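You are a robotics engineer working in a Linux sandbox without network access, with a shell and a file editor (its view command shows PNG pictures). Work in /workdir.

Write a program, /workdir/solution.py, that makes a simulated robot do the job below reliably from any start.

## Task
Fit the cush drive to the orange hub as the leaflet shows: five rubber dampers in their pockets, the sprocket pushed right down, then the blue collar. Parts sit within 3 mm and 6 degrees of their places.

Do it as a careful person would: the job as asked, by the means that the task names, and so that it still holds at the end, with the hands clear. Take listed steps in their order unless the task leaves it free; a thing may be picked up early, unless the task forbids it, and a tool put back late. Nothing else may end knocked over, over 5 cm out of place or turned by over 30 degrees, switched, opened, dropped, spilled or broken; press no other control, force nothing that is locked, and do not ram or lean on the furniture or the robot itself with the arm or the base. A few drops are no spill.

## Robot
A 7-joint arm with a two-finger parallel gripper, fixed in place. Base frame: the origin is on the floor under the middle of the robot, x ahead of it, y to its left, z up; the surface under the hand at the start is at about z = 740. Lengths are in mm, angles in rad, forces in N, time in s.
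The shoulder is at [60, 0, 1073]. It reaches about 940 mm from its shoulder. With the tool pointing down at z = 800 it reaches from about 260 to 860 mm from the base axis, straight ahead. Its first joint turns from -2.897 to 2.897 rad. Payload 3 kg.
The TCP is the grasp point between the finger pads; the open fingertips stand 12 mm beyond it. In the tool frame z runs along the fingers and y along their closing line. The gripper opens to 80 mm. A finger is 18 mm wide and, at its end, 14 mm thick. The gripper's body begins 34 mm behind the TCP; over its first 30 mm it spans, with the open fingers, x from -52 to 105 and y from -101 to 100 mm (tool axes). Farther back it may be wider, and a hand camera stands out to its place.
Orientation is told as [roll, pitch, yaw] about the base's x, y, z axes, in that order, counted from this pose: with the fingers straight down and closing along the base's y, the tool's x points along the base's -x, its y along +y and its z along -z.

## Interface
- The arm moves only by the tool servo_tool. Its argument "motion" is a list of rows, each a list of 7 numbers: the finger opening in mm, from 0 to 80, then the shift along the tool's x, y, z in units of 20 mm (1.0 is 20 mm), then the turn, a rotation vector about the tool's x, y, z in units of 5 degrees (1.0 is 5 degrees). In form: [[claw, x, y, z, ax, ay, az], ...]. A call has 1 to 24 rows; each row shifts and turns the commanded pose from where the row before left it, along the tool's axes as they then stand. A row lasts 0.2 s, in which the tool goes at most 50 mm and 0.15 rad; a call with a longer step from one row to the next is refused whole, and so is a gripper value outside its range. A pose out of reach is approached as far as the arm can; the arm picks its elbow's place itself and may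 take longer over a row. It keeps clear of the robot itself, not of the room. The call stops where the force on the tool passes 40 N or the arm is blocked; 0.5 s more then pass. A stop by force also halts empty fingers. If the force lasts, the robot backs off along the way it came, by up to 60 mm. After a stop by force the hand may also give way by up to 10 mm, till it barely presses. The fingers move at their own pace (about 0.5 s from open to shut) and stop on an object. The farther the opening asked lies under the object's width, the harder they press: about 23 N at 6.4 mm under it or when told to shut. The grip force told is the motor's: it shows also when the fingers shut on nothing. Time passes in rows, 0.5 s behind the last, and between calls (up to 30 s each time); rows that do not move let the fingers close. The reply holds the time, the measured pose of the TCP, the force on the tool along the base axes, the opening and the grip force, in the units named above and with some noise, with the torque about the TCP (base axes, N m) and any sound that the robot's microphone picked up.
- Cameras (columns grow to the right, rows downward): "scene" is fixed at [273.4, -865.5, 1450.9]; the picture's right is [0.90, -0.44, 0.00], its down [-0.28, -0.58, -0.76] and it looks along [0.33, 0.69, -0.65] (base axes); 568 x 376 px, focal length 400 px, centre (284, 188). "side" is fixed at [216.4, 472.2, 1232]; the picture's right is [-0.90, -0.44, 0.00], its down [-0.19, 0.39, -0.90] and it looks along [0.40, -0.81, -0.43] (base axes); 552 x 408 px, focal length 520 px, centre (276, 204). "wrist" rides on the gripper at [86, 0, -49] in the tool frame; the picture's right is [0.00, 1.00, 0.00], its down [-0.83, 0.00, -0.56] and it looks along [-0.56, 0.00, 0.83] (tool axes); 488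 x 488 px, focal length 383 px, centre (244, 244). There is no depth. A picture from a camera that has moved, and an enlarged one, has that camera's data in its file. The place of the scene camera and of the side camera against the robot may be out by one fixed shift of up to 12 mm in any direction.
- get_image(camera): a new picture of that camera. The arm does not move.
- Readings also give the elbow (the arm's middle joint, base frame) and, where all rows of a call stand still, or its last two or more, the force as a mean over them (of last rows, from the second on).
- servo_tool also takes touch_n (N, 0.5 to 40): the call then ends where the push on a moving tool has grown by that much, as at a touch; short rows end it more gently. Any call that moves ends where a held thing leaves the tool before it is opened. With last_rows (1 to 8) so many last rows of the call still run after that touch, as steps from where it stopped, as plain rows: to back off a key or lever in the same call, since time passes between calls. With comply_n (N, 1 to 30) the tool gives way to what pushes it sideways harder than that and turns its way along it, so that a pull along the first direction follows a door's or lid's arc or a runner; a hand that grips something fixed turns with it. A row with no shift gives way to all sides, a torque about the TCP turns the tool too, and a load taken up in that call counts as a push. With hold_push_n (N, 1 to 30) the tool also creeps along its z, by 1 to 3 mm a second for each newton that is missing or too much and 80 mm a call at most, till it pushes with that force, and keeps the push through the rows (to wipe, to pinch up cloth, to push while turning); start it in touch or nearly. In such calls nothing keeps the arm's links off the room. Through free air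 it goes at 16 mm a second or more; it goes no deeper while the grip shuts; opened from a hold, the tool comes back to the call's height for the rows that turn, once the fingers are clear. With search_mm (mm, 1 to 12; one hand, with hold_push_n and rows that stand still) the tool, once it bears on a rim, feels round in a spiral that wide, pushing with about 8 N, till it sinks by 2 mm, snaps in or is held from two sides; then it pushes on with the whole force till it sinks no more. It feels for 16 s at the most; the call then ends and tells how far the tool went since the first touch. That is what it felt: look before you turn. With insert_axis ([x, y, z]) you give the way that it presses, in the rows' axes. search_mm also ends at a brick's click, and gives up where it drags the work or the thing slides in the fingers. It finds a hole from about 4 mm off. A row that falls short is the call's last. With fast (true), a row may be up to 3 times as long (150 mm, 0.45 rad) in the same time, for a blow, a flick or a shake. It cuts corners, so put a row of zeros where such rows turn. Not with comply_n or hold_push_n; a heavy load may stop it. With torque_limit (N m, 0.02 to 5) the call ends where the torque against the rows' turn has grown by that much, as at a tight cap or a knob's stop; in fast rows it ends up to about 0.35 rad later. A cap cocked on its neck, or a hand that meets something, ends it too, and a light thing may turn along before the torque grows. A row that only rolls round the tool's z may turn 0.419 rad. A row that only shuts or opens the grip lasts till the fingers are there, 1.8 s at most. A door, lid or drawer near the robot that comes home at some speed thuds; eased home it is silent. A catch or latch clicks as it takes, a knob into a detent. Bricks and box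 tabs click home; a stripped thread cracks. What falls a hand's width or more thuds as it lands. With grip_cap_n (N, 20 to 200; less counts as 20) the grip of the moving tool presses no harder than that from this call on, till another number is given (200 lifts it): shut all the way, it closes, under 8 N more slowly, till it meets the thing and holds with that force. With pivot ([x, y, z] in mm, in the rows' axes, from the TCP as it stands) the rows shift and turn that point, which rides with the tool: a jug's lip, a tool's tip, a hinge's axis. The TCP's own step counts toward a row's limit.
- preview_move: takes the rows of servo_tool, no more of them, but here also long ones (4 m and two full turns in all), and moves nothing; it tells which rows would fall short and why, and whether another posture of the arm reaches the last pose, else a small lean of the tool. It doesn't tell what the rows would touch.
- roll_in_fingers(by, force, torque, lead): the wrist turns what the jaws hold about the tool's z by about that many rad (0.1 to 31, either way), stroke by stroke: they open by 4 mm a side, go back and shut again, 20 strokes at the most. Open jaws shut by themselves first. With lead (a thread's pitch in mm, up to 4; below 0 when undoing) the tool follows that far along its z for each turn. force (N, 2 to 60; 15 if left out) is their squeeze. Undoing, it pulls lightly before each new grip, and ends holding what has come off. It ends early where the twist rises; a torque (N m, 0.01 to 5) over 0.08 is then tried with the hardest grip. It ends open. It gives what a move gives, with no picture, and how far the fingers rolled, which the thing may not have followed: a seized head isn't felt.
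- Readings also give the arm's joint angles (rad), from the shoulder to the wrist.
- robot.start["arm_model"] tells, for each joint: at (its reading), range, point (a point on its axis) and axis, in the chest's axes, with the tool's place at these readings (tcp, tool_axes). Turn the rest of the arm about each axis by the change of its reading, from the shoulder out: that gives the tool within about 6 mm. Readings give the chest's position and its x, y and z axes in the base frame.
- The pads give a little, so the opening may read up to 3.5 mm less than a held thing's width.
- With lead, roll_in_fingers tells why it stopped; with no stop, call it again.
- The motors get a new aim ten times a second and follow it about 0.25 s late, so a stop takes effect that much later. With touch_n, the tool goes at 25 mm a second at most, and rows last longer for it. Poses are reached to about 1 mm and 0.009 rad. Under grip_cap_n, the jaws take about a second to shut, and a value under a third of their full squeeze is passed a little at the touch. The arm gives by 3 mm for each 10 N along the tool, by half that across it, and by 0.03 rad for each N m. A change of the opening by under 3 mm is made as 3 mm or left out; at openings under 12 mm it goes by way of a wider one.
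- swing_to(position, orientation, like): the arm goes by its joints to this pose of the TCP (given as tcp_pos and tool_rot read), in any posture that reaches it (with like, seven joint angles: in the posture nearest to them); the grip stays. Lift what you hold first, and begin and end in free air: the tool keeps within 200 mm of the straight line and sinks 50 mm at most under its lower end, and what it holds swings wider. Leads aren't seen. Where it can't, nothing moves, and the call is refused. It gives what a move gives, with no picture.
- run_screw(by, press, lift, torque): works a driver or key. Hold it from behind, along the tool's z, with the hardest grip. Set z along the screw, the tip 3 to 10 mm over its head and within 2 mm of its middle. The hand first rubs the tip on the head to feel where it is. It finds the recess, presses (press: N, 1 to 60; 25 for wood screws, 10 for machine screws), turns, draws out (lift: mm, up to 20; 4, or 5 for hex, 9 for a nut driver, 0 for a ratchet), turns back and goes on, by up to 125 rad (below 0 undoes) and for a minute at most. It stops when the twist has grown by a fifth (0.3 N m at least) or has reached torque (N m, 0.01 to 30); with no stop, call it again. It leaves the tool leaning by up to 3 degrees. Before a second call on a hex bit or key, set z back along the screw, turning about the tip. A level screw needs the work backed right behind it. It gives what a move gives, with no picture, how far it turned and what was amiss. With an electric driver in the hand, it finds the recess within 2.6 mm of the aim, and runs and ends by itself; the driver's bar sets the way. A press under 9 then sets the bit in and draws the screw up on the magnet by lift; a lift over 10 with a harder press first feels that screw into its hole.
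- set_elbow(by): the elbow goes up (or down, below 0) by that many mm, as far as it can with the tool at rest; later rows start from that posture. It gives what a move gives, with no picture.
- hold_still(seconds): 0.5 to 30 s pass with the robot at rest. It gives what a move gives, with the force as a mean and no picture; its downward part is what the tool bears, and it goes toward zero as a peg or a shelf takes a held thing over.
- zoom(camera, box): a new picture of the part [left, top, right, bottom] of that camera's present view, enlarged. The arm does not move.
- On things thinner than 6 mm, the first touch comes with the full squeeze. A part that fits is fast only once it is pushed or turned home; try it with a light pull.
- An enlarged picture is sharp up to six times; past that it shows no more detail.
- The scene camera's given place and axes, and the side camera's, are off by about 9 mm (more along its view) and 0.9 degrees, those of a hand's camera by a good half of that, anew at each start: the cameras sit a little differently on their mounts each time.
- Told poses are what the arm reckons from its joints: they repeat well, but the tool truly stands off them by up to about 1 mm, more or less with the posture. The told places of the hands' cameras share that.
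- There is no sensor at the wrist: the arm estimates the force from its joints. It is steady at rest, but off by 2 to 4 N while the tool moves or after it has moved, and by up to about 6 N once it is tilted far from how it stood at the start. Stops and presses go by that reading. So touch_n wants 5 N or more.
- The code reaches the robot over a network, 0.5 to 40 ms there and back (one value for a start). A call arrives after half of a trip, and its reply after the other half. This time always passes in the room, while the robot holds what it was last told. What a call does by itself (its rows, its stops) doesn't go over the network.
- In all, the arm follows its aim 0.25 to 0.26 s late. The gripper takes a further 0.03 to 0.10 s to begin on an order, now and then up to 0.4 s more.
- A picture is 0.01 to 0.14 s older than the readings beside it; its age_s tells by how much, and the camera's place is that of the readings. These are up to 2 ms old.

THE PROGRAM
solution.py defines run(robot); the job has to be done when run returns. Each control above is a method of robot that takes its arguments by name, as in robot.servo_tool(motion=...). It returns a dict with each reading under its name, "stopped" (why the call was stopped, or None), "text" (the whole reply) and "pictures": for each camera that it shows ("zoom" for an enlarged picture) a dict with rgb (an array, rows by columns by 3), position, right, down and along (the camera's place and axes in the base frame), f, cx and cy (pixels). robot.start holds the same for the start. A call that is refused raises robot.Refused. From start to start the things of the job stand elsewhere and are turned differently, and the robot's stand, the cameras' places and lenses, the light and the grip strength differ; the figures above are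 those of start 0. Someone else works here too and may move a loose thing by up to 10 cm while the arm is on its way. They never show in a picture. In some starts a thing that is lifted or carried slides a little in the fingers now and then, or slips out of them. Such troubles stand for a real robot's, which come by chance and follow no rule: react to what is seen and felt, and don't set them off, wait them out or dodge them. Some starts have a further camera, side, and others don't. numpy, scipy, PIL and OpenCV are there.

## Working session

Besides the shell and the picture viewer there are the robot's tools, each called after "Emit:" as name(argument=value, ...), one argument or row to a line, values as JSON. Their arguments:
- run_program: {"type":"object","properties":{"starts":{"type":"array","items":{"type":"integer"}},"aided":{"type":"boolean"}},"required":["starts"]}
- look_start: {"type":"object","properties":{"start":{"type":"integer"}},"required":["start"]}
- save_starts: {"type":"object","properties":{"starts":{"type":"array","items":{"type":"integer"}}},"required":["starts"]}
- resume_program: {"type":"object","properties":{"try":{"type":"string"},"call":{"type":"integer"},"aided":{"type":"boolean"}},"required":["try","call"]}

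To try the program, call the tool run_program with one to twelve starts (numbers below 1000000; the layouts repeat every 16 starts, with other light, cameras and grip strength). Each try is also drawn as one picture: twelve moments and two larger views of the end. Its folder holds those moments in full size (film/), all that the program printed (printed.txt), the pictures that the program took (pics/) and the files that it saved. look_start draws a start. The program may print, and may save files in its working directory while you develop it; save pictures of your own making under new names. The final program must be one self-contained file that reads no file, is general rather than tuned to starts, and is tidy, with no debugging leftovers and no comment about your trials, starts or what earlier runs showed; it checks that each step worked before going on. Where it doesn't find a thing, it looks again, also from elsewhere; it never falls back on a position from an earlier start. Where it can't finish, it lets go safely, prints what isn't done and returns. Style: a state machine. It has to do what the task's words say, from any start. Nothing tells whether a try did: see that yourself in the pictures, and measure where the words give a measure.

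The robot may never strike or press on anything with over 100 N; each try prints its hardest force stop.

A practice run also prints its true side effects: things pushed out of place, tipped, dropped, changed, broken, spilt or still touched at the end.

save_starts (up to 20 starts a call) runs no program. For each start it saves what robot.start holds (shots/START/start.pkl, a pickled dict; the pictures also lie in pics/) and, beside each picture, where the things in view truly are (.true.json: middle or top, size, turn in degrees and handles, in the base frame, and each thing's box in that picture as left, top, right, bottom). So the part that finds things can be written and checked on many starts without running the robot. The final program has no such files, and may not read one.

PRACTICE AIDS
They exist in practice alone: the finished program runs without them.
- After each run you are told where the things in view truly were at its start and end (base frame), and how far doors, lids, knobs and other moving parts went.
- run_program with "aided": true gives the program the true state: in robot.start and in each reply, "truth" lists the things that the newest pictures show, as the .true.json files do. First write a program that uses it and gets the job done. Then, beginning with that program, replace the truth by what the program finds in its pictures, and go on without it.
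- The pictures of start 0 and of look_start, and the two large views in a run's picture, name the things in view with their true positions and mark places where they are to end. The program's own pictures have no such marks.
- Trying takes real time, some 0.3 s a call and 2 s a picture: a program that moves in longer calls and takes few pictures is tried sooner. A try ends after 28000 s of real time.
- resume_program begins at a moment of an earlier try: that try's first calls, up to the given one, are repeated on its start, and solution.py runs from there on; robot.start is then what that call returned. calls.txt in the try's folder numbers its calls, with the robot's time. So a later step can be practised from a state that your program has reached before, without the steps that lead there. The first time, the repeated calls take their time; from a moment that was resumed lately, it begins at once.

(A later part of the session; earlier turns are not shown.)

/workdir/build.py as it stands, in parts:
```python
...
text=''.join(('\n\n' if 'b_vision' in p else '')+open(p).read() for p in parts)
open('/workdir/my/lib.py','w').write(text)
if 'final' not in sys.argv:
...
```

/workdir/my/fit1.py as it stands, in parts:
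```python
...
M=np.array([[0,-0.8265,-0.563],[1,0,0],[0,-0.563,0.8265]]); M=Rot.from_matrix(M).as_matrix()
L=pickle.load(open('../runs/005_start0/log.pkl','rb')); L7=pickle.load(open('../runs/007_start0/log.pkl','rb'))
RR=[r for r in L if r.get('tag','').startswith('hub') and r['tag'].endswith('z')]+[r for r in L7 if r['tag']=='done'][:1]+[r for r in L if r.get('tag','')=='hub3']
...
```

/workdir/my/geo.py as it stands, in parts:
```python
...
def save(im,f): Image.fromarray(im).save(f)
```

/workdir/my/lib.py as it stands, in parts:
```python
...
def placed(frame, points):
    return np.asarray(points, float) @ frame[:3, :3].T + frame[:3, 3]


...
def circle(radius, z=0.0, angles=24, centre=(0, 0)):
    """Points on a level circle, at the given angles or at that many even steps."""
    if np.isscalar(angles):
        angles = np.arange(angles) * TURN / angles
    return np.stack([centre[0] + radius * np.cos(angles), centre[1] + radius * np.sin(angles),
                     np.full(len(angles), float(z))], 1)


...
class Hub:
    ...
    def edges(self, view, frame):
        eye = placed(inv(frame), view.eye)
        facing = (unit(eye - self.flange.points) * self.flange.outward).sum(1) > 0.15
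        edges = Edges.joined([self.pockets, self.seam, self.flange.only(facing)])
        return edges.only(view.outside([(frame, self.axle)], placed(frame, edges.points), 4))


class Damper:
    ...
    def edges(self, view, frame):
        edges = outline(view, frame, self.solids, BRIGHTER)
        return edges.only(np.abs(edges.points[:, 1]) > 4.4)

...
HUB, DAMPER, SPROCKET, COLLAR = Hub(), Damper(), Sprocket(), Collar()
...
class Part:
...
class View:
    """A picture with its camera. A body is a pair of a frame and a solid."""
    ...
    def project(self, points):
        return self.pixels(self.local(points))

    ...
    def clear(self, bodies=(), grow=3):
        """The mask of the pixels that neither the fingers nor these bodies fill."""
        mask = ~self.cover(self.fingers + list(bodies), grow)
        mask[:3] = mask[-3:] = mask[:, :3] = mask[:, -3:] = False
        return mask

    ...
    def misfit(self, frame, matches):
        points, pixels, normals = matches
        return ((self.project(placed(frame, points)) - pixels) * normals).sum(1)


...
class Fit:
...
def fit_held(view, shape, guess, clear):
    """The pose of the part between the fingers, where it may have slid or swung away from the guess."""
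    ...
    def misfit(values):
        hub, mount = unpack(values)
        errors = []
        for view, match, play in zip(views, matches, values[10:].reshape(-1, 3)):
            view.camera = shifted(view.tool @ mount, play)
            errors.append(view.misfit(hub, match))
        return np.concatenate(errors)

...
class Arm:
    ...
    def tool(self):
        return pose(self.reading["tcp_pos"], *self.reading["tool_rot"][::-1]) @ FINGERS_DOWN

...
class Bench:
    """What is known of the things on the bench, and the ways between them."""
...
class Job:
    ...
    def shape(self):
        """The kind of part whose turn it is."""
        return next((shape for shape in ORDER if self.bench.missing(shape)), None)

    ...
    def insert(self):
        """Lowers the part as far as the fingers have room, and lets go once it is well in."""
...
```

```bash
cd /workdir; cut -c1-220 runs/009_start0/printed.txt | head -150
```

```text
[find_hub] #0 t0 j3=0.02 j6=1.23 j7=0.14 o79.9
   hubfit sup1.00 vis1.00 [ 594.4 -252.   822.9] y0.4 t0.2
[survey] #4 t2 j3=-0.25 j6=1.20 j7=0.09 o79.9
[calibrate] #8 t7 j3=-0.04 j6=1.19 j7=0.02 o79.9
   hubfit sup1.00 vis1.00 [ 593.9 -252.   821.9] y0.3 t0.4
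   hubfit sup1.00 vis1.00 [ 589.6 -252.8  821.4] y0.2 t0.3
   hubfit sup1.00 vis1.00 [ 593.5 -250.7  820.9] y0.2 t0.2
   hubfit sup1.00 vis1.00 [ 592.6 -246.9  822.4] y0.4 t0.3
   hubfit sup1.00 vis1.00 [ 587.6 -247.7  821.5] y0.4 t0.3
   calibration error 0.22
   hub [ 590.4 -250.1  824.9] y-0.1 t0.0 mount [ 2.7  1.  -3.7 -0.8  5.5  6.4] leaflet [ 846.4 -314.1  740.9] y-1.2 t0.0
      damper [563.   58.2 754.6] y48.5 t0.0 from 457
      damper [664.8  43.2 754.1] y24.4 t0.0 from 527
      damper [734.4 -78.7 754.2] y129.5 t0.0 from 450
      damper [515.2 -93.7 754.2] y-167.8 t0.0 from 419
      damper [616.1 -53.3 754.5] y144.1 t0.0 from 421
      sprocket [ 566.8 -417.7  769.4] y69.4 t0.2 from 296
      collar [ 576.4 -564.4  749.5] y4.2 t0.0 from 523
      collar [898.  467.3 749.5] y-0.2 t0.0 from 976
   plan damper [664.8  43.2 754.1] y24.4 t0.0 w 70.4 direct True r615 yaw3.49 lean10 eff0.0 cpu0.2
[approach] #18 t23 j3=0.08 j6=0.72 j7=-2.93 o79.9
   plan damper [664.2  42.  754.2] y24.8 t0.0 | true [664.0, 41.0, 754.0] y25.0 t0 w 70.4 direct True r614 yaw3.50 lean10 eff0.0 cpu0.9
[grasp] #20 t32 j3=0.32 j6=0.94 j7=-3.27 o79.9
      #23 t36 9rows {'touch_n': 8} -> [672.4, 45.5, 769.0] F[0.1, -1.1, 0.2] o79.9 g0  
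   held sup0.96 vis0.60 [662.1  41.7 793.1] y25.3 t1.6 | true [663.0, 42.0, 793.0] y25.0 t0 d [-2.1  0.   1.  -0.3 -1.4 -0.5]
[carry] #26 t39 j3=0.29 j6=0.88 j7=-3.28 o67.1
   held sup0.85 vis0.82 [ 575.3 -294.7  917.5] y-107.7 t2.1 | true [574.0, -295.0, 918.0] y-108.0 t3 d [ 1.1  0.   0.1 -0.4  2.4 -0.3]
   hub refit sup1.00 vis0.86 [ 0.1 -0.2 -0.1 -0.  -0.   0. ]
   seat [ 576.3 -294.   804.8] y-108.0 t0.0
[insert] #28 t45 j3=-0.06 j6=0.87 j7=-1.97 o67.1
      #31 t49 9rows {'touch_n': 8} -> [572.2, -303.2, 838.3] F[-0.9, 4.4, 2.2] o67.3 g23  
[press] #33 t52 j3=-0.03 j6=0.73 j7=-2.04 o79.9
      #36 t55 8rows {'touch_n': 7} -> [574.6, -300.1, 845.9] F[0.5, 0.8, 4.5] o14.2 g0 stopped in row 8: the force on the tool changed by as much as was aske 
      #37 t58 12rows {'hold_push_n': 20} -> [574.9, -300.3, 845.1] F[-1.7, 3.4, 19.4] o14.8 g2  
[inspect] #39 t61 j3=-0.04 j6=0.89 j7=-1.98 o79.9
   plan damper [734.1 -79.4 754.2] y129.9 t0.0 w 70.4 direct True r672 yaw-0.77 lean5 eff0.0 cpu0.2
[approach] #40 t61 j3=-0.04 j6=0.89 j7=-1.98 o79.9
   plan damper [733.6 -79.6 754.9] y128.9 t0.0 | true [733.0, -80.0, 754.0] y129.0 t0 w 70.4 direct True r672 yaw-0.78 lean5 eff0.0 cpu0.4
[grasp] #42 t66 j3=-0.39 j6=0.68 j7=0.62 o79.9
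      #45 t70 9rows {'touch_n': 8} -> [728.1, -72.7, 769.7] F[1.2, -1.8, 1.3] o79.9 g0  
   held sup0.87 vis0.83 [733.4 -80.4 793.3] y128.7 t1.4 | true [733.0, -80.0, 793.0] y129.0 t0 d [-1.2  0.2  1.   0.1 -1.3  0.3]
[carry] #48 t73 j3=-0.36 j6=0.64 j7=0.62 o67.1
   held sup0.73 vis0.79 [ 627.1 -276.3  918.7] y-34.5 t1.2 | true [628.0, -278.0, 919.0] y-36.0 t1 d [-1.  -0.5  0.7 -0.3 -1.2 -1.6]
   hub refit sup1.00 vis0.54 [-0.   0.3  0.   0.  -0.   0. ]
   seat [ 627.6 -276.9  804.9] y-36.1 t0.0
[insert] #51 t81 j3=0.20 j6=0.97 j7=-2.91 o67.1
      #54 t86 7rows {'touch_n': 8} -> [635.5, -282.9, 853.6] F[1.0, 0.5, -0.9] o67.1 g23 stopped in row 6: the force on the tool changed by as much as was aske 
[carry] #55 t88 j3=0.18 j6=0.94 j7=-2.90 o67.1
   held sup0.77 vis0.84 [ 627.6 -277.4  919.3] y-36.1 t0.2 | true [628.0, -279.0, 920.0] y-37.0 t2 d [ 0.3  0.1 -0.2 -0.3  0.3 -0. ]
   hub refit sup1.00 vis0.52 [ 0.1  0.2 -0.  -0.  -0.  -0. ]
   seat [ 627.7 -277.1  804.9] y-36.1 t0.0
[insert] #57 t88 j3=0.18 j6=0.94 j7=-2.90 o67.1
      #60 t93 7rows {'touch_n': 8} -> [634.8, -284.1, 853.1] F[0.6, 0.8, 1.1] o67.1 g23 stopped in row 7: the force on the tool changed by as much as was aske 
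[carry] #61 t95 j3=0.19 j6=0.94 j7=-2.90 o67.1
   held sup0.77 vis0.84 [ 627.8 -277.2  919.4] y-36.0 t0.1 | true [628.0, -279.0, 920.0] y-37.0 t2 d [-0.1 -0.   0.1  0.  -0.1 -0. ]
   hub refit sup1.00 vis0.52 [ 0.1  0.   0.  -0.  -0.  -0. ]
   seat [ 627.7 -277.2  804.9] y-36.1 t0.0
[insert] #63 t96 j3=0.19 j6=0.94 j7=-2.90 o67.1
      #66 t100 7rows {'touch_n': 8} -> [634.9, -283.7, 853.5] F[-1.0, 0.3, 1.2] o67.1 g22 stopped in row 6: the force on the tool changed by as much as was aske 
[carry] #67 t102 j3=0.20 j6=0.94 j7=-2.89 o67.1
   held sup0.76 vis0.84 [ 627.1 -276.8  918.8] y-36.1 t0.2 | true [628.0, -278.0, 920.0] y-37.0 t2 d [ 0. -0. -0.  0.  0.  0.]
   hub refit sup1.00 vis0.52 [ 0.2 -0.  -0.  -0.  -0.  -0. ]
   seat [ 627.8 -277.2  804.9] y-36.1 t0.0
[insert] #69 t102 j3=0.20 j6=0.94 j7=-2.89 o67.1
      #72 t107 7rows {'touch_n': 8} -> [634.2, -283.1, 851.1] F[-1.5, -0.1, 0.0] o67.1 g22 stopped in row 7: the force on the tool changed by as much as was aske 
[press] #74 t109 j3=0.19 j6=0.81 j7=-2.88 o79.9
      #77 t114 10rows {'touch_n': 7} -> [633.4, -281.5, 846.1] F[-0.9, -1.0, 2.4] o14.0 g0 stopped in row 10: the force on the tool changed by as much as was ask 
      #78 t117 12rows {'hold_push_n': 20} -> [633.8, -281.9, 845.0] F[-5.6, 1.7, 19.3] o14.0 g0  
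[inspect] #80 t119 j3=0.22 j6=1.14 j7=-2.92 o79.9
   plan damper [562.1  59.  754.1] y48.3 t0.0 w 70.4 direct True r512 yaw3.86 lean10 eff0.6 cpu0.2
[approach] #81 t119 j3=0.22 j6=1.14 j7=-2.92 o79.9
   plan damper [562.3  58.4 754.3] y48.3 t0.0 | true [562.0, 58.0, 754.0] y48.0 t0 w 70.4 direct True r512 yaw3.86 lean10 eff0.6 cpu0.5
[grasp] #83 t123 j3=0.53 j6=0.76 j7=-3.46 o79.9
      #86 t127 9rows {'touch_n': 8} -> [568.1, 65.1, 769.4] F[1.2, 1.4, -0.6] o79.9 g0  
   held sup0.91 vis0.75 [560.3  57.6 792.9] y49.8 t2.5 | true [562.0, 58.0, 794.0] y48.0 t0 d [-2.1 -0.6  1.1 -0.8 -2.5 -1.4]
[carry] #89 t130 j3=0.50 j6=0.70 j7=-3.44 o67.1
   held sup0.87 vis0.63 [ 576.3 -206.7  917.2] y108.4 t5.1 | true [576.0, -204.0, 918.0] y107.0 t6 d [ 1.3  0.1  0.6 -0.1  5.3 -0.1]
   seat [ 576.2 -206.4  804.9] y107.9 t0.0
[carry] #92 t140 j3=-0.30 j6=0.64 j7=1.02 o67.1
   held sup0.84 vis0.68 [ 575.9 -205.6  918.6] y107.8 t0.1 | true [576.0, -204.0, 919.0] y107.0 t1 d [ 0.8 -0.  -0.4 -0.  -0.2  0. ]
   hub refit sup0.99 vis0.64 [-0.1  0.4 -0.   0.  -0.  -0. ]
   seat [ 576.2 -206.   804.8] y107.9 t0.0
[insert] #94 t141 j3=-0.34 j6=0.59 j7=1.15 o67.1
      #97 t146 9rows {'touch_n': 8} -> [574.0, -196.8, 839.2] F[3.3, -2.0, 0.7] o67.1 g23  
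[press] #99 t148 j3=-0.32 j6=0.40 j7=1.16 o79.9
      #102 t152 8rows {'touch_n': 7} -> [574.6, -199.7, 845.8] F[0.6, 0.6, 2.1] o14.0 g0 stopped in row 8: the force on the tool changed by as much as was aske 
      #103 t155 12rows {'hold_push_n': 20} -> [575.0, -199.7, 845.1] F[-5.5, 1.9, 20.6] o14.0 g0  
[inspect] #105 t157 j3=-0.29 j6=0.60 j7=1.05 o79.7
   plan damper [615.8 -53.3 754.1] y143.6 t0.1 w 70.4 direct True r551 yaw-0.55 lean5 eff1.7 cpu0.1
[approach] #106 t157 j3=-0.29 j6=0.60 j7=1.05 o79.7
   plan damper [616.3 -53.5 754.7] y143.9 t0.0 | true [616.0, -54.0, 754.0] y144.0 t0 w 70.4 direct True r551 yaw-0.54 lean5 eff1.7 cpu0.5
[grasp] #108 t159 j3=-0.05 j6=0.42 j7=0.62 o79.7
      #111 t164 9rows {'touch_n': 8} -> [609.4, -48.4, 770.4] F[1.4, -0.8, 0.2] o79.7 g0  
   held sup0.87 vis0.83 [616.5 -54.2 793.3] y143.9 t1.3 | true [615.0, -54.0, 794.0] y144.0 t0 d [-1.1  0.1  0.9 -0.2 -1.3  0. ]
[carry] #114 t166 j3=-0.06 j6=0.36 j7=0.61 o67.1
   held sup0.85 vis0.74 [ 544.1 -249.8  919.2] y179.1 t0.8 | true [543.0, -250.0, 919.0] y180.0 t1 d [-0.2  0.1  0.1  0.7  0.1  0.7]
   hub refit sup1.00 vis0.24 [-0.5  0.2 -0.   0.   0.  -0. ]
   seat [ 543.9 -249.9  804.9] y179.9 t0.0
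[insert] #116 t170 j3=-0.09 j6=0.65 j7=-0.52 o67.1
      #119 t174 7rows {'touch_n': 8} -> [535.8, -250.3, 846.5] F[4.0, -0.2, 1.1] o67.1 g23  
[press] #121 t176 j3=-0.06 j6=0.49 j7=-0.60 o79.9
      #124 t180 8rows {'touch_n': 7} -> [537.4, -250.3, 845.9] F[-1.1, -0.2, 1.3] o13.9 g0 stopped in row 8: the force on the tool changed by as much as was aske 
      #125 t183 12rows {'hold_push_n': 20} -> [537.3, -250.1, 844.9] F[-7.1, 1.9, 20.0] o13.9 g0  
[inspect] #127 t185 j3=-0.04 j6=0.52 j7=-0.62 o79.6
   plan damper [514.7 -94.9 754.2] y-168.6 t0.0 w 70.4 direct True r455 yaw0.41 lean30 eff1.9 cpu0.5
[approach] #128 t185 j3=-0.04 j6=0.52 j7=-0.62 o79.6
   plan damper [515.8 -93.9 754.3] y-168.4 t0.0 | true [515.0, -94.0, 754.0] y-168.0 t0 w 70.4 direct True r456 yaw0.42 lean30 eff1.9 cpu0.9
[grasp] #130 t190 j3=-0.68 j6=0.33 j7=-2.30 o79.6
      #133 t195 9rows {'touch_n': 8} -> [506.0, -96.5, 769.2] F[1.1, -1.4, 1.9] o79.6 g0  
   held sup0.88 vis0.83 [516.  -93.  793.4] y-170.7 t0.8 | true [515.0, -94.0, 794.0] y-168.0 t0 d [-0.9  0.1  0.8  1.5 -0.7  1.9]
[carry] #136 t197 j3=-0.67 j6=0.39 j7=-2.24 o67.1
   held sup0.84 vis0.83 [ 627.6 -223.7  918.5] y36.2 t0.1 | true [628.0, -222.0, 918.0] y38.0 t1 d [-0.1 -0.   0.3  0.1 -0.  -0. ]
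   hub refit sup0.96 vis0.20 [ 0.5  0.5 -0.  -0.  -0.   0. ]
   seat [ 628.1 -222.7  804.8] y35.9 t0.0
[insert] #139 t206 j3=0.79 j6=1.49 j7=-3.64 o67.1
      #142 t210 8rows {'touch_n': 8} -> [636.0, -214.7, 852.8] F[0.2, -0.8, 2.1] o67.1 g22 stopped in row 7: the force on the tool changed by as much as was aske 
[carry] #143 t212 j3=0.76 j6=1.49 j7=-3.65 o67.1
   held sup0.84 vis0.83 [ 628.1 -223.2  919.2] y35.9 t0.1 | true [629.0, -222.0, 919.0] y38.0 t1 d [-0. -0.  0.  0.  0.  0.]
   hub refit sup1.00 vis0.21 [ 0.4  0.6 -0.  -0.  -0.   0. ]
   seat [ 628.1 -222.5  804.9] y35.9 t0.0
[insert] #145 t213 j3=0.76 j6=1.48 j7=-3.65 o67.1
      #148 t217 8rows {'touch_n': 8} -> [636.3, -215.6, 853.0] F[0.0, -0.3, 1.0] o67.1 g23 stopped in row 7: the force on the tool changed by as much as was aske 
[carry] #149 t219 j3=0.75 j6=1.48 j7=-3.65 o67.1
   held sup0.84 vis0.83 [ 627.9 -222.3  918.4] y35.9 t0.1 | true [628.0, -221.0, 918.0] y38.0 t1 d [-0.  0.  0. -0. -0.  0.]
   hub refit sup0.93 vis0.22 [ 0.3  0.6 -0.   0.  -0.   0. ]
   seat [ 628.  -222.6  804.9] y35.9 t0.0
[insert] #151 t220 j3=0.75 j6=1.48 j7=-3.65 o67.1
      #154 t224 8rows {'touch_n': 8} -> [636.8, -215.1, 853.3] F[-0.1, 1.1, 0.8] o67.1 g23 stopped in row 7: the force on the tool changed by as much as was aske 
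[carry] #155 t226 j3=0.78 j6=1.50 j7=-3.65 o67.1
   held sup0.84 vis0.83 [ 628.8 -222.6  918.8] y36.0 t0.2 | true [629.0, -221.0, 919.0] y38.0 t1 d [ 0.1  0.  -0.1  0.   0.2  0. ]
   hub refit sup0.95 vis0.21 [ 0.2  0.3 -0.   0.  -0.   0. ]
   seat [ 627.8 -222.8  804.9] y35.9 t0.0
[insert] #157 t227 j3=0.78 j6=1.50 j7=-3.65 o67.1
      #160 t231 8rows {'touch_n': 8} -> [635.1, -215.9, 849.2] F[-2.6, -1.4, 0.8] o67.1 g23 stopped in row 8: the force on the tool changed by as much as was aske 
[press] #162 t233 j3=0.71 j6=1.40 j7=-3.59 o79.9
      #165 t238 9rows {'touch_n': 7} -> [633.3, -219.1, 845.8] F[0.1, 0.0, 0.7] o14.0 g0 stopped in row 9: the force on the tool changed by as much as was aske 
      #166 t241 12rows {'hold_push_n': 20} -> [634.3, -218.4, 845.0] F[-6.7, 3.1, 20.2] o14.0 g0  
[inspect] #168 t243 j3=1.00 j6=1.17 j7=-3.64 o79.9
   plan sprocket [ 566.8 -417.7  769.4] y69.4 t0.2 w 50 direct True r657 yaw3.16 lean10 eff0.0 cpu1.0
[approach] #169 t243 j3=1.00 j6=1.17 j7=-3.64 o79.9
   plan sprocket [ 566.8 -417.8  768.9] y69.3 t0.2 | true [567.0, -418.0, 768.0] y-165.0 t0 w 50 direct True r657 yaw3.16 lean10 eff0.0 cpu1.1
[grasp] #171 t247 j3=0.68 j6=1.16 j7=-2.86 o61.9
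      #174 t252 9rows {'touch_n': 8} -> [567.1, -418.2, 795.8] F[1.3, -1.4, 1.2] o61.9 g0  
   held sup0.56 vis0.82 [ 567.  -418.2  808.4] y69.4 t0.3 | true [567.0, -418.0, 808.0] y-165.0 t0 d [ 0.7  0.1  0.3 -0.1  0.6 -0. ]
[carry] #177 t255 j3=0.65 j6=1.09 j7=-2.84 o49.9
   held sup0.54 vis0.81 [ 589.9 -250.5  933.5] y0.3 t0.2 | true [590.0, -250.0, 933.0] y126.0 t0 d [ 0. -0. -0. -0. -0.  0.]
   seat [ 590.4 -250.1  808.9] y-0.1 t0.0
[set_aside] #179 t259 j3=0.73 j6=0.89 j7=-1.69 o49.9
   held sup0.58 vis0.81 [589.7 -21.4 798.6] y134.6 t0.4 | true [590.0, -22.0, 798.0] y-99.0 t0 d [ 0.1 -0.3 -0.   0.3  0.   0.1]
      #184 t269 4rows {'touch_n': 6} -> [590.4, -21.2, 795.8] F[1.3, 0.9, -2.8] o49.9 g23  
```

View /workdir/runs/009_start0/film.png

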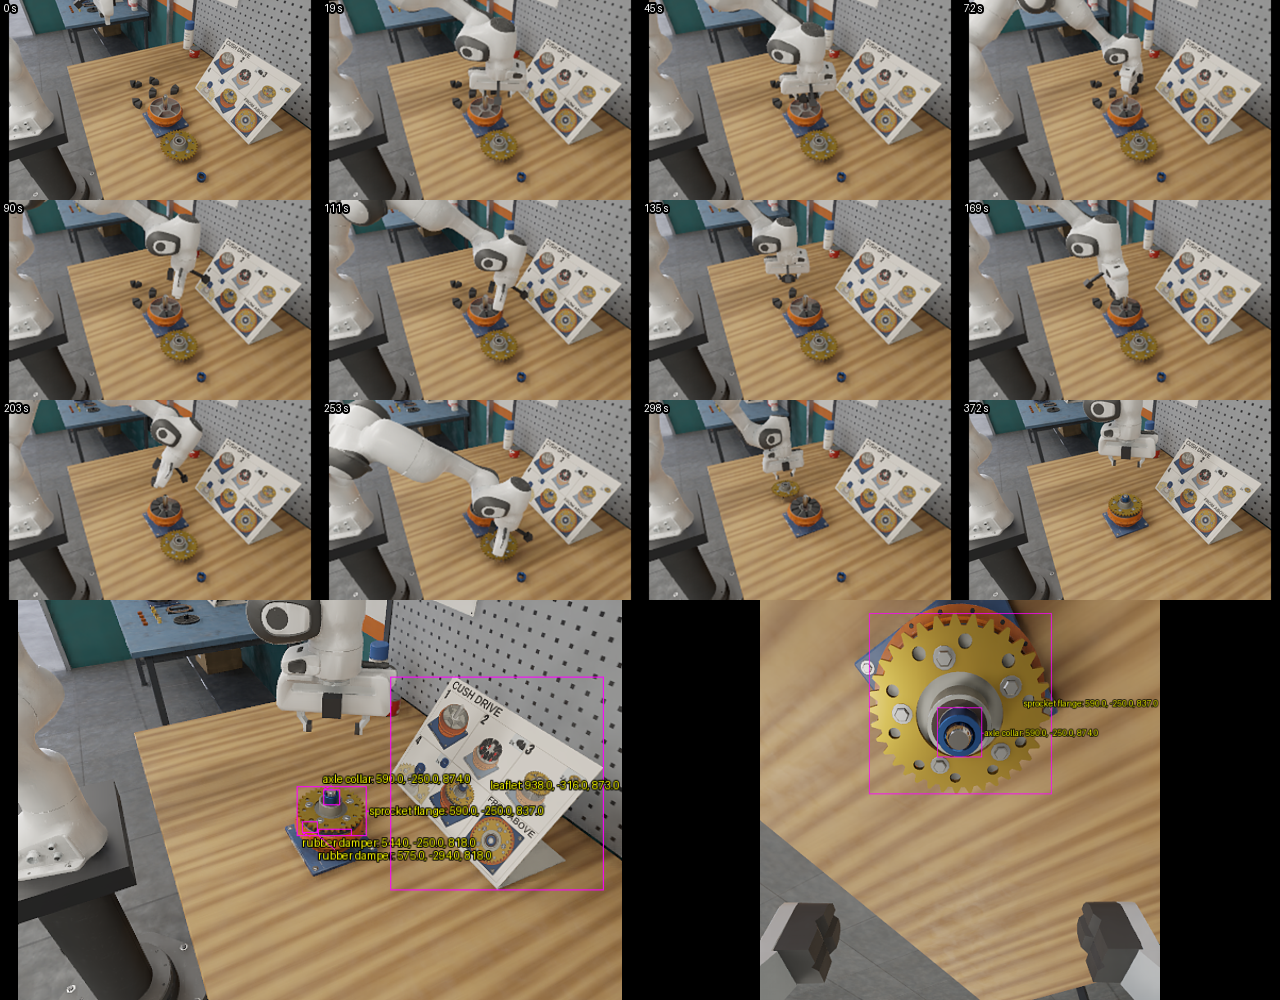

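```bash
cd /workdir; cat > my/dbg.py <<'E'
import sys,pickle,glob
sys.path.insert(0,'/workdir/my')
from lib import *
import lib
from PIL import Image
np.set_printoptions(precision=2,suppress=True,linewidth=200)
SH={s.name:s for s in (DAMPER,SPROCKET,COLLAR)}
def load(run):
    return pickle.load(open(glob.glob(f'/workdir/runs/{int(run):03d}_*')[0]+'/log.pkl','rb'))
def view_of(e,mount=None):
    if e['camera']!='wrist': return View(e['picture'])
    v=View(e['picture'],e['tool'],e['opening']); v.camera=e['tool']@(e['mount'] if mount is None else mount); return v
def bench_of(e):
    b=Bench(); b.hub,b.plate,b.leaflet=e['hub'],e['plate'],e['leaflet']
    b.fitted=[Part(SH[n],f) for n,f in e['fitted']]; b.loose=[Part(SH[n],f,400) for n,f in e['loose']]; return b
def canvas(e,s=2,gamma=1):
    im=(255*(e['picture']['rgb']/255.)**gamma).astype(np.uint8)
    return cv2.resize(im,None,fx=s,fy=s,interpolation=cv2.INTER_CUBIC)
def dots(im,px,s,col,r=1):
    for p in px:
        if np.isfinite(p).all() and abs(p).max()<5000: cv2.circle(im,tuple(int(c) for c in np.round(((p+.5)*s-.5)*4)),r*4,col,-1,cv2.LINE_AA,2)
def draw(im,v,shape,frame,s,fit=None):
    ed=shape.edges(v,frame); dots(im,v.project(placed(frame,ed.points)),s,(0,255,0))
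    if fit is not None and fit.matches:
        bad=abs(v.misfit(frame,fit.matches))>.8; dots(im,fit.matches[1][bad],s,(255,0,0))
def sheet(ims,cols,f='/workdir/my/a.png'):
    h=max(i.shape[0] for i in ims); w=max(i.shape[1] for i in ims)
    S=np.zeros((h*((len(ims)+cols-1)//cols),w*cols,3),np.uint8)
    for k,i in enumerate(ims): S[k//cols*h:k//cols*h+i.shape[0],k%cols*w:k%cols*w+i.shape[1]]=i
    Image.fromarray(S).save(f)
def label(im,t): cv2.putText(im,str(t),(4,16),0,0.55,(255,0,255),2); return im
E
python3 - <<'E'
import sys; sys.path.insert(0,'/workdir/my')
from dbg import *
L=load(9); print([(e['n'],e['state']) for e in L])
ims=[]
for e in L:
    if e['n'] in (26,48,51,139):
        v=view_of(e); fit=fit_held(v,DAMPER,v.tool@e['hold'],v.clear())
        im=canvas(e,2,0.55); draw(im,v,DAMPER,fit.frame,2,fit); ims.append(im[560:])
        if e['n']==26: ims.append(canvas(e,2,0.55)[560:])
for e in L:
    if e['n']==177:
        v=view_of(e); fit=fit_held(v,SPROCKET,v.tool@e['hold'],v.clear())
        im=canvas(e,2); draw(im,v,SPROCKET,fit.frame,2,fit); Image.fromarray(im).save('my/b.png')
sheet(ims,2)
E
```

```text
[(1, 'find_hub'), (2, 'find_hub'), (4, 'find_hub'), (6, 'survey'), (8, 'survey'), (10, 'calibrate'), (12, 'calibrate'), (14, 'calibrate'), (16, 'calibrate'), (18, 'calibrate'), (20, 'approach'), (26, 'grasp'), (28, 'carry'), (40, 'inspect'), (42, 'approach'), (48, 'grasp'), (51, 'carry'), (57, 'carry'), (63, 'carry'), (69, 'carry'), (81, 'inspect'), (83, 'approach'), (89, 'grasp'), (92, 'carry'), (94, 'carry'), (106, 'inspect'), (108, 'approach'), (114, 'grasp'), (116, 'carry'), (128, 'inspect'), (130, 'approach'), (136, 'grasp'), (139, 'carry'), (145, 'carry'), (151, 'carry'), (157, 'carry'), (169, 'inspect'), (171, 'approach'), (177, 'grasp'), (179,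 'carry'), (182, 'set_aside'), (188, 'approach'), (194, 'grasp'), (196, 'carry'), (199, 'set_aside'), (205, 'approach'), (211, 'grasp'), (213, 'carry'), (226, 'inspect'), (228, 'approach'), (230, 'approach'), (232, 'approach'), (234, 'approach'), (240, 'grasp'), (242, 'carry'), (254, 'inspect')]
```

View /workdir/my/a.png

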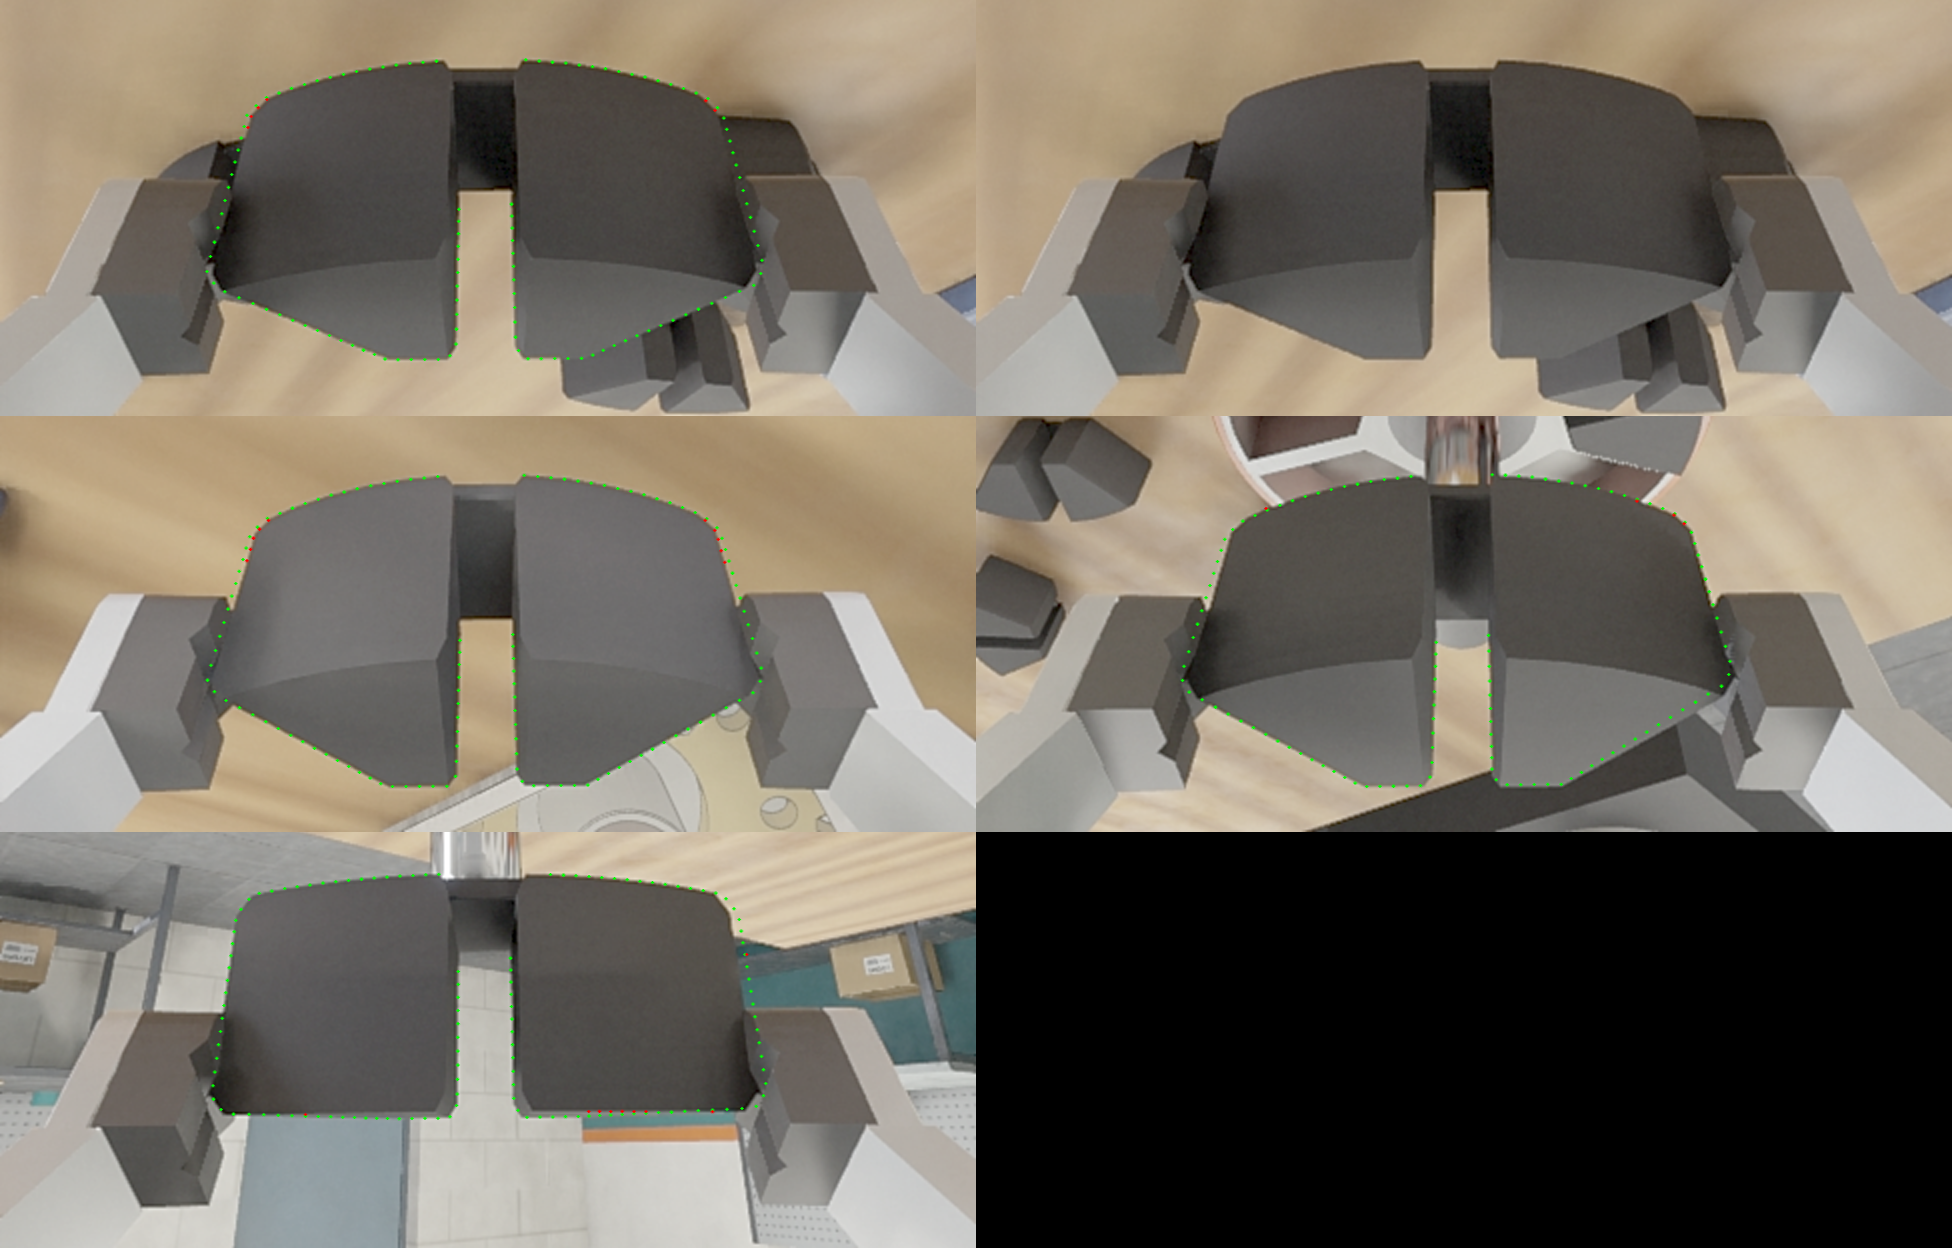

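View /workdir/my/b.png

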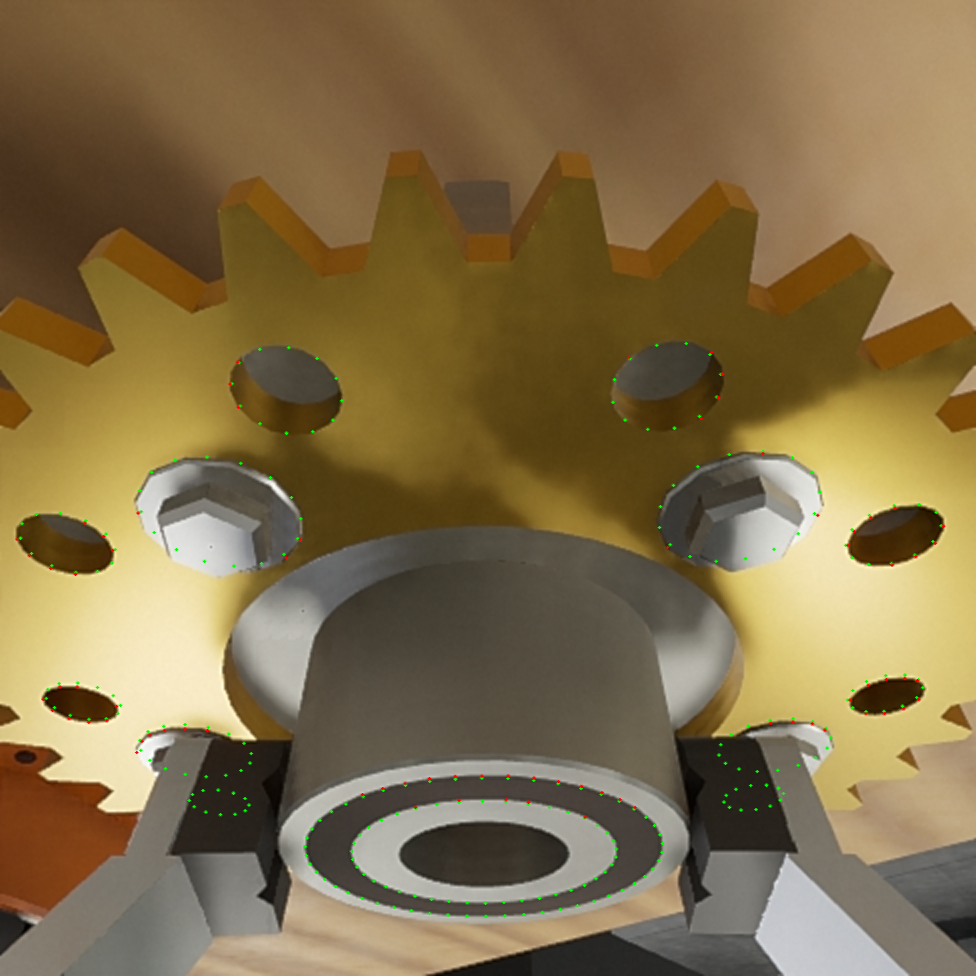

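```bash
cd /workdir; python3 - <<'E'
import sys; sys.path.insert(0,'/workdir/my')
from dbg import *
L=load(9); ims=[]
for e in L:
    if e['n'] in (48,139):
        im=e['picture']['rgb'][295:488,95:260].astype(float); im=np.clip((im-5)*3.2,0,255).astype(np.uint8)
        ims.append(cv2.resize(im,None,fx=4,fy=4,interpolation=cv2.INTER_CUBIC))
Z=pickle.load(open('runs/006_start0/log.pkl','rb')); print([(z['tag'],list(z['pictures'])) for z in Z])
for z in Z:
    if 'zoom' in z['pictures'] and len(ims)<6:
        im=z['pictures']['zoom']['rgb'].astype(float); ims.append(cv2.resize(np.clip((im-5)*2.6,0,255).astype(np.uint8),None,fx=1.35,fy=1.35))
sheet(ims,3)
E
```

```text
Traceback (most recent call last):
  File "<stdin>", line 8, in <module>
KeyError: 'tag'
```

View /workdir/my/a.png

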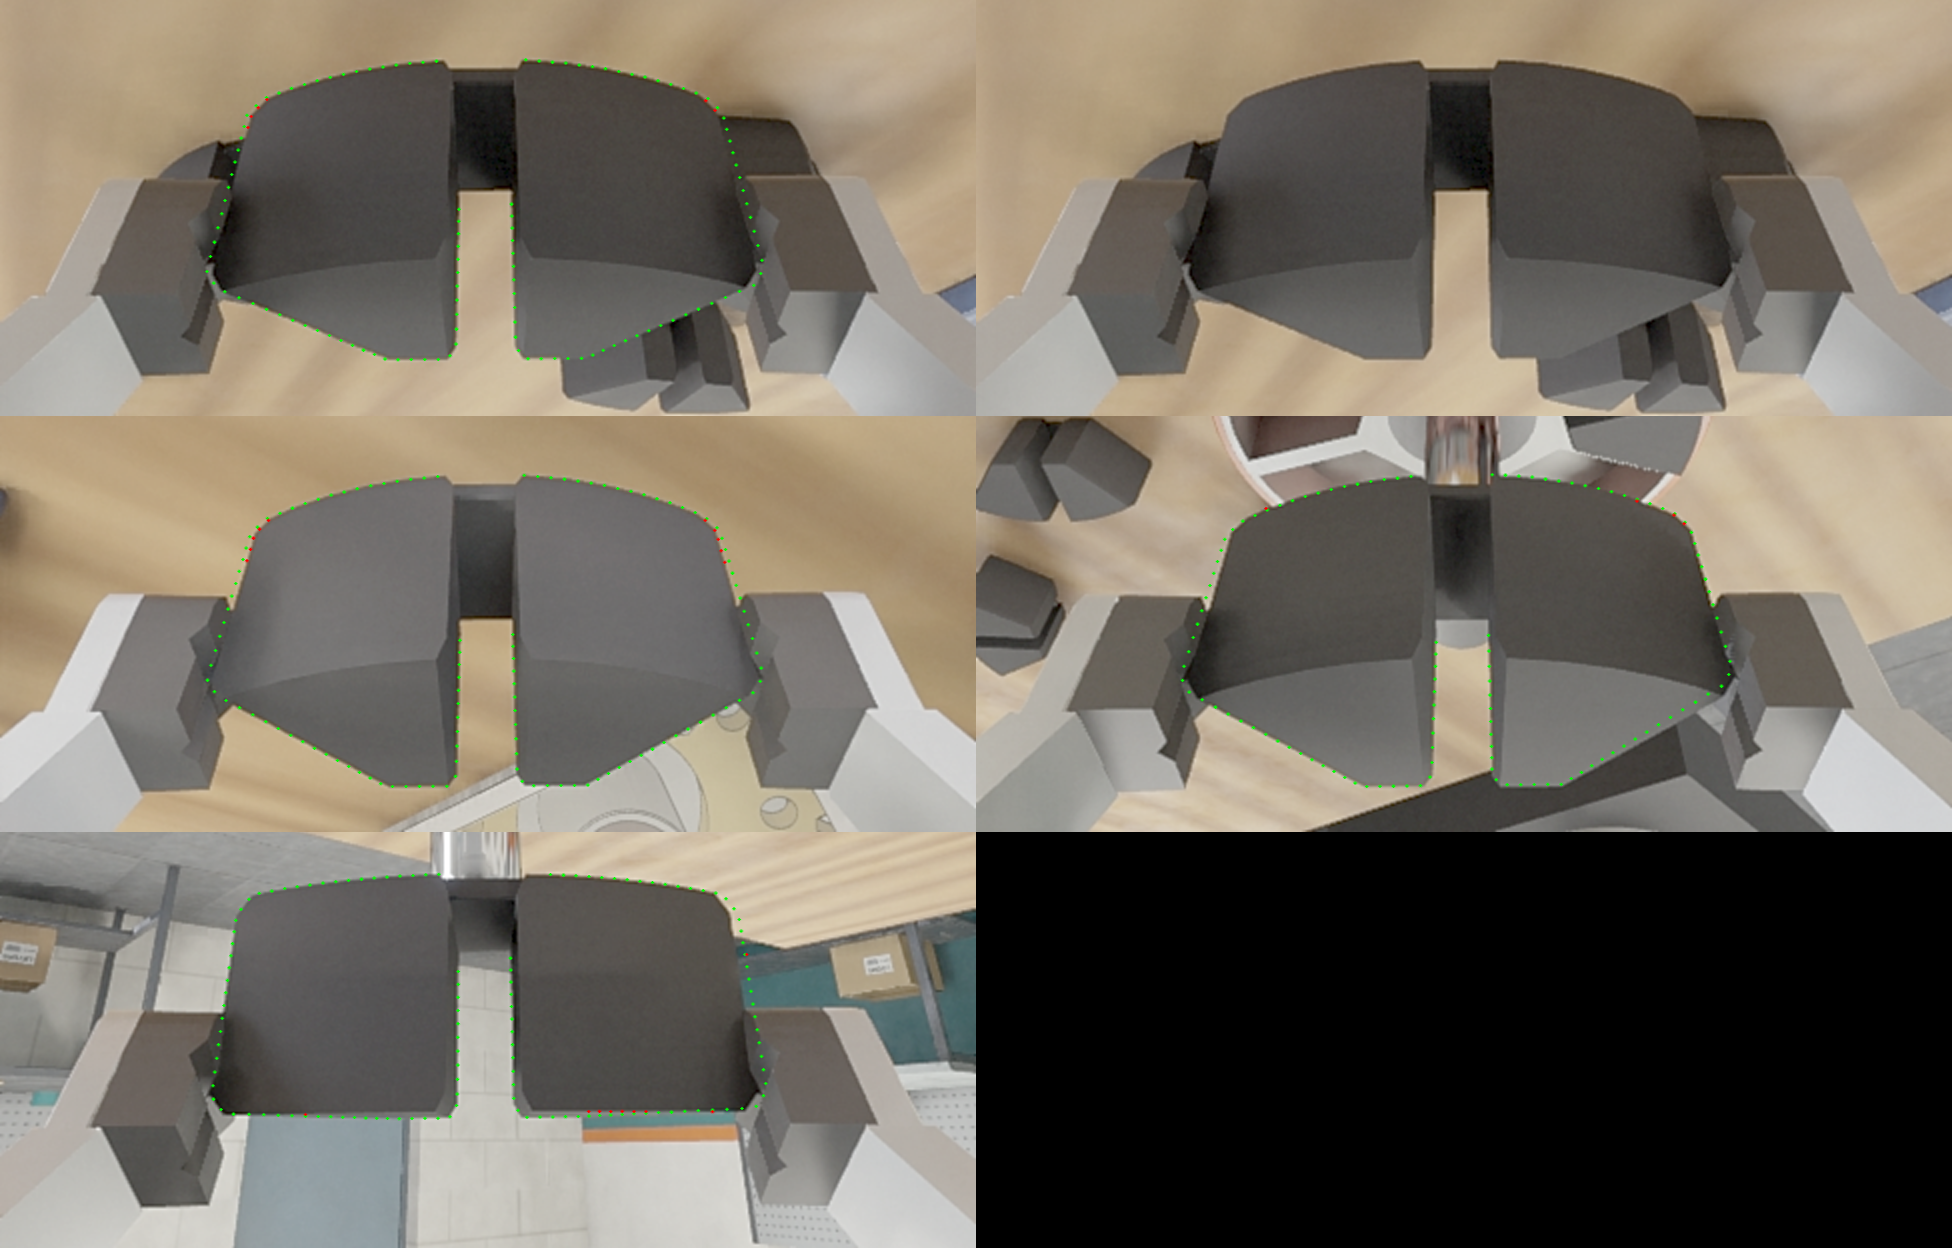

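```bash
cd /workdir; python3 - <<'E'
import sys; sys.path.insert(0,'/workdir/my')
from dbg import *
L=load(9); ims=[]
for e in L:
    if e['n'] in (48,139):
        im=e['picture']['rgb'][295:488,95:260].astype(float); im=np.clip((im-5)*3.2,0,255).astype(np.uint8)
        ims.append(cv2.resize(im,None,fx=4,fy=4,interpolation=cv2.INTER_CUBIC))
Z=pickle.load(open('runs/006_start0/log.pkl','rb')); print([(z.get('tag'),list(z['pictures'])) for z in Z])
for z in Z:
    if 'zoom' in z['pictures'] and len(ims)<6:
        im=z['pictures']['zoom']['rgb'].astype(float); ims.append(cv2.resize(np.clip((im-5)*2.6,0,255).astype(np.uint8),None,fx=1.35,fy=1.35))
sheet(ims,3)
E
```

```text
[('hand_x', ['zoom']), ('hand_y', ['zoom']), ('hand_y', ['zoom']), (None, ['wrist']), ('hand_y', ['zoom']), (None, ['wrist']), ('dam0', ['zoom']), ('dam1', ['zoom']), ('dam1b', ['zoom']), ('dam3', ['zoom']), ('dam2', ['zoom'])]
```

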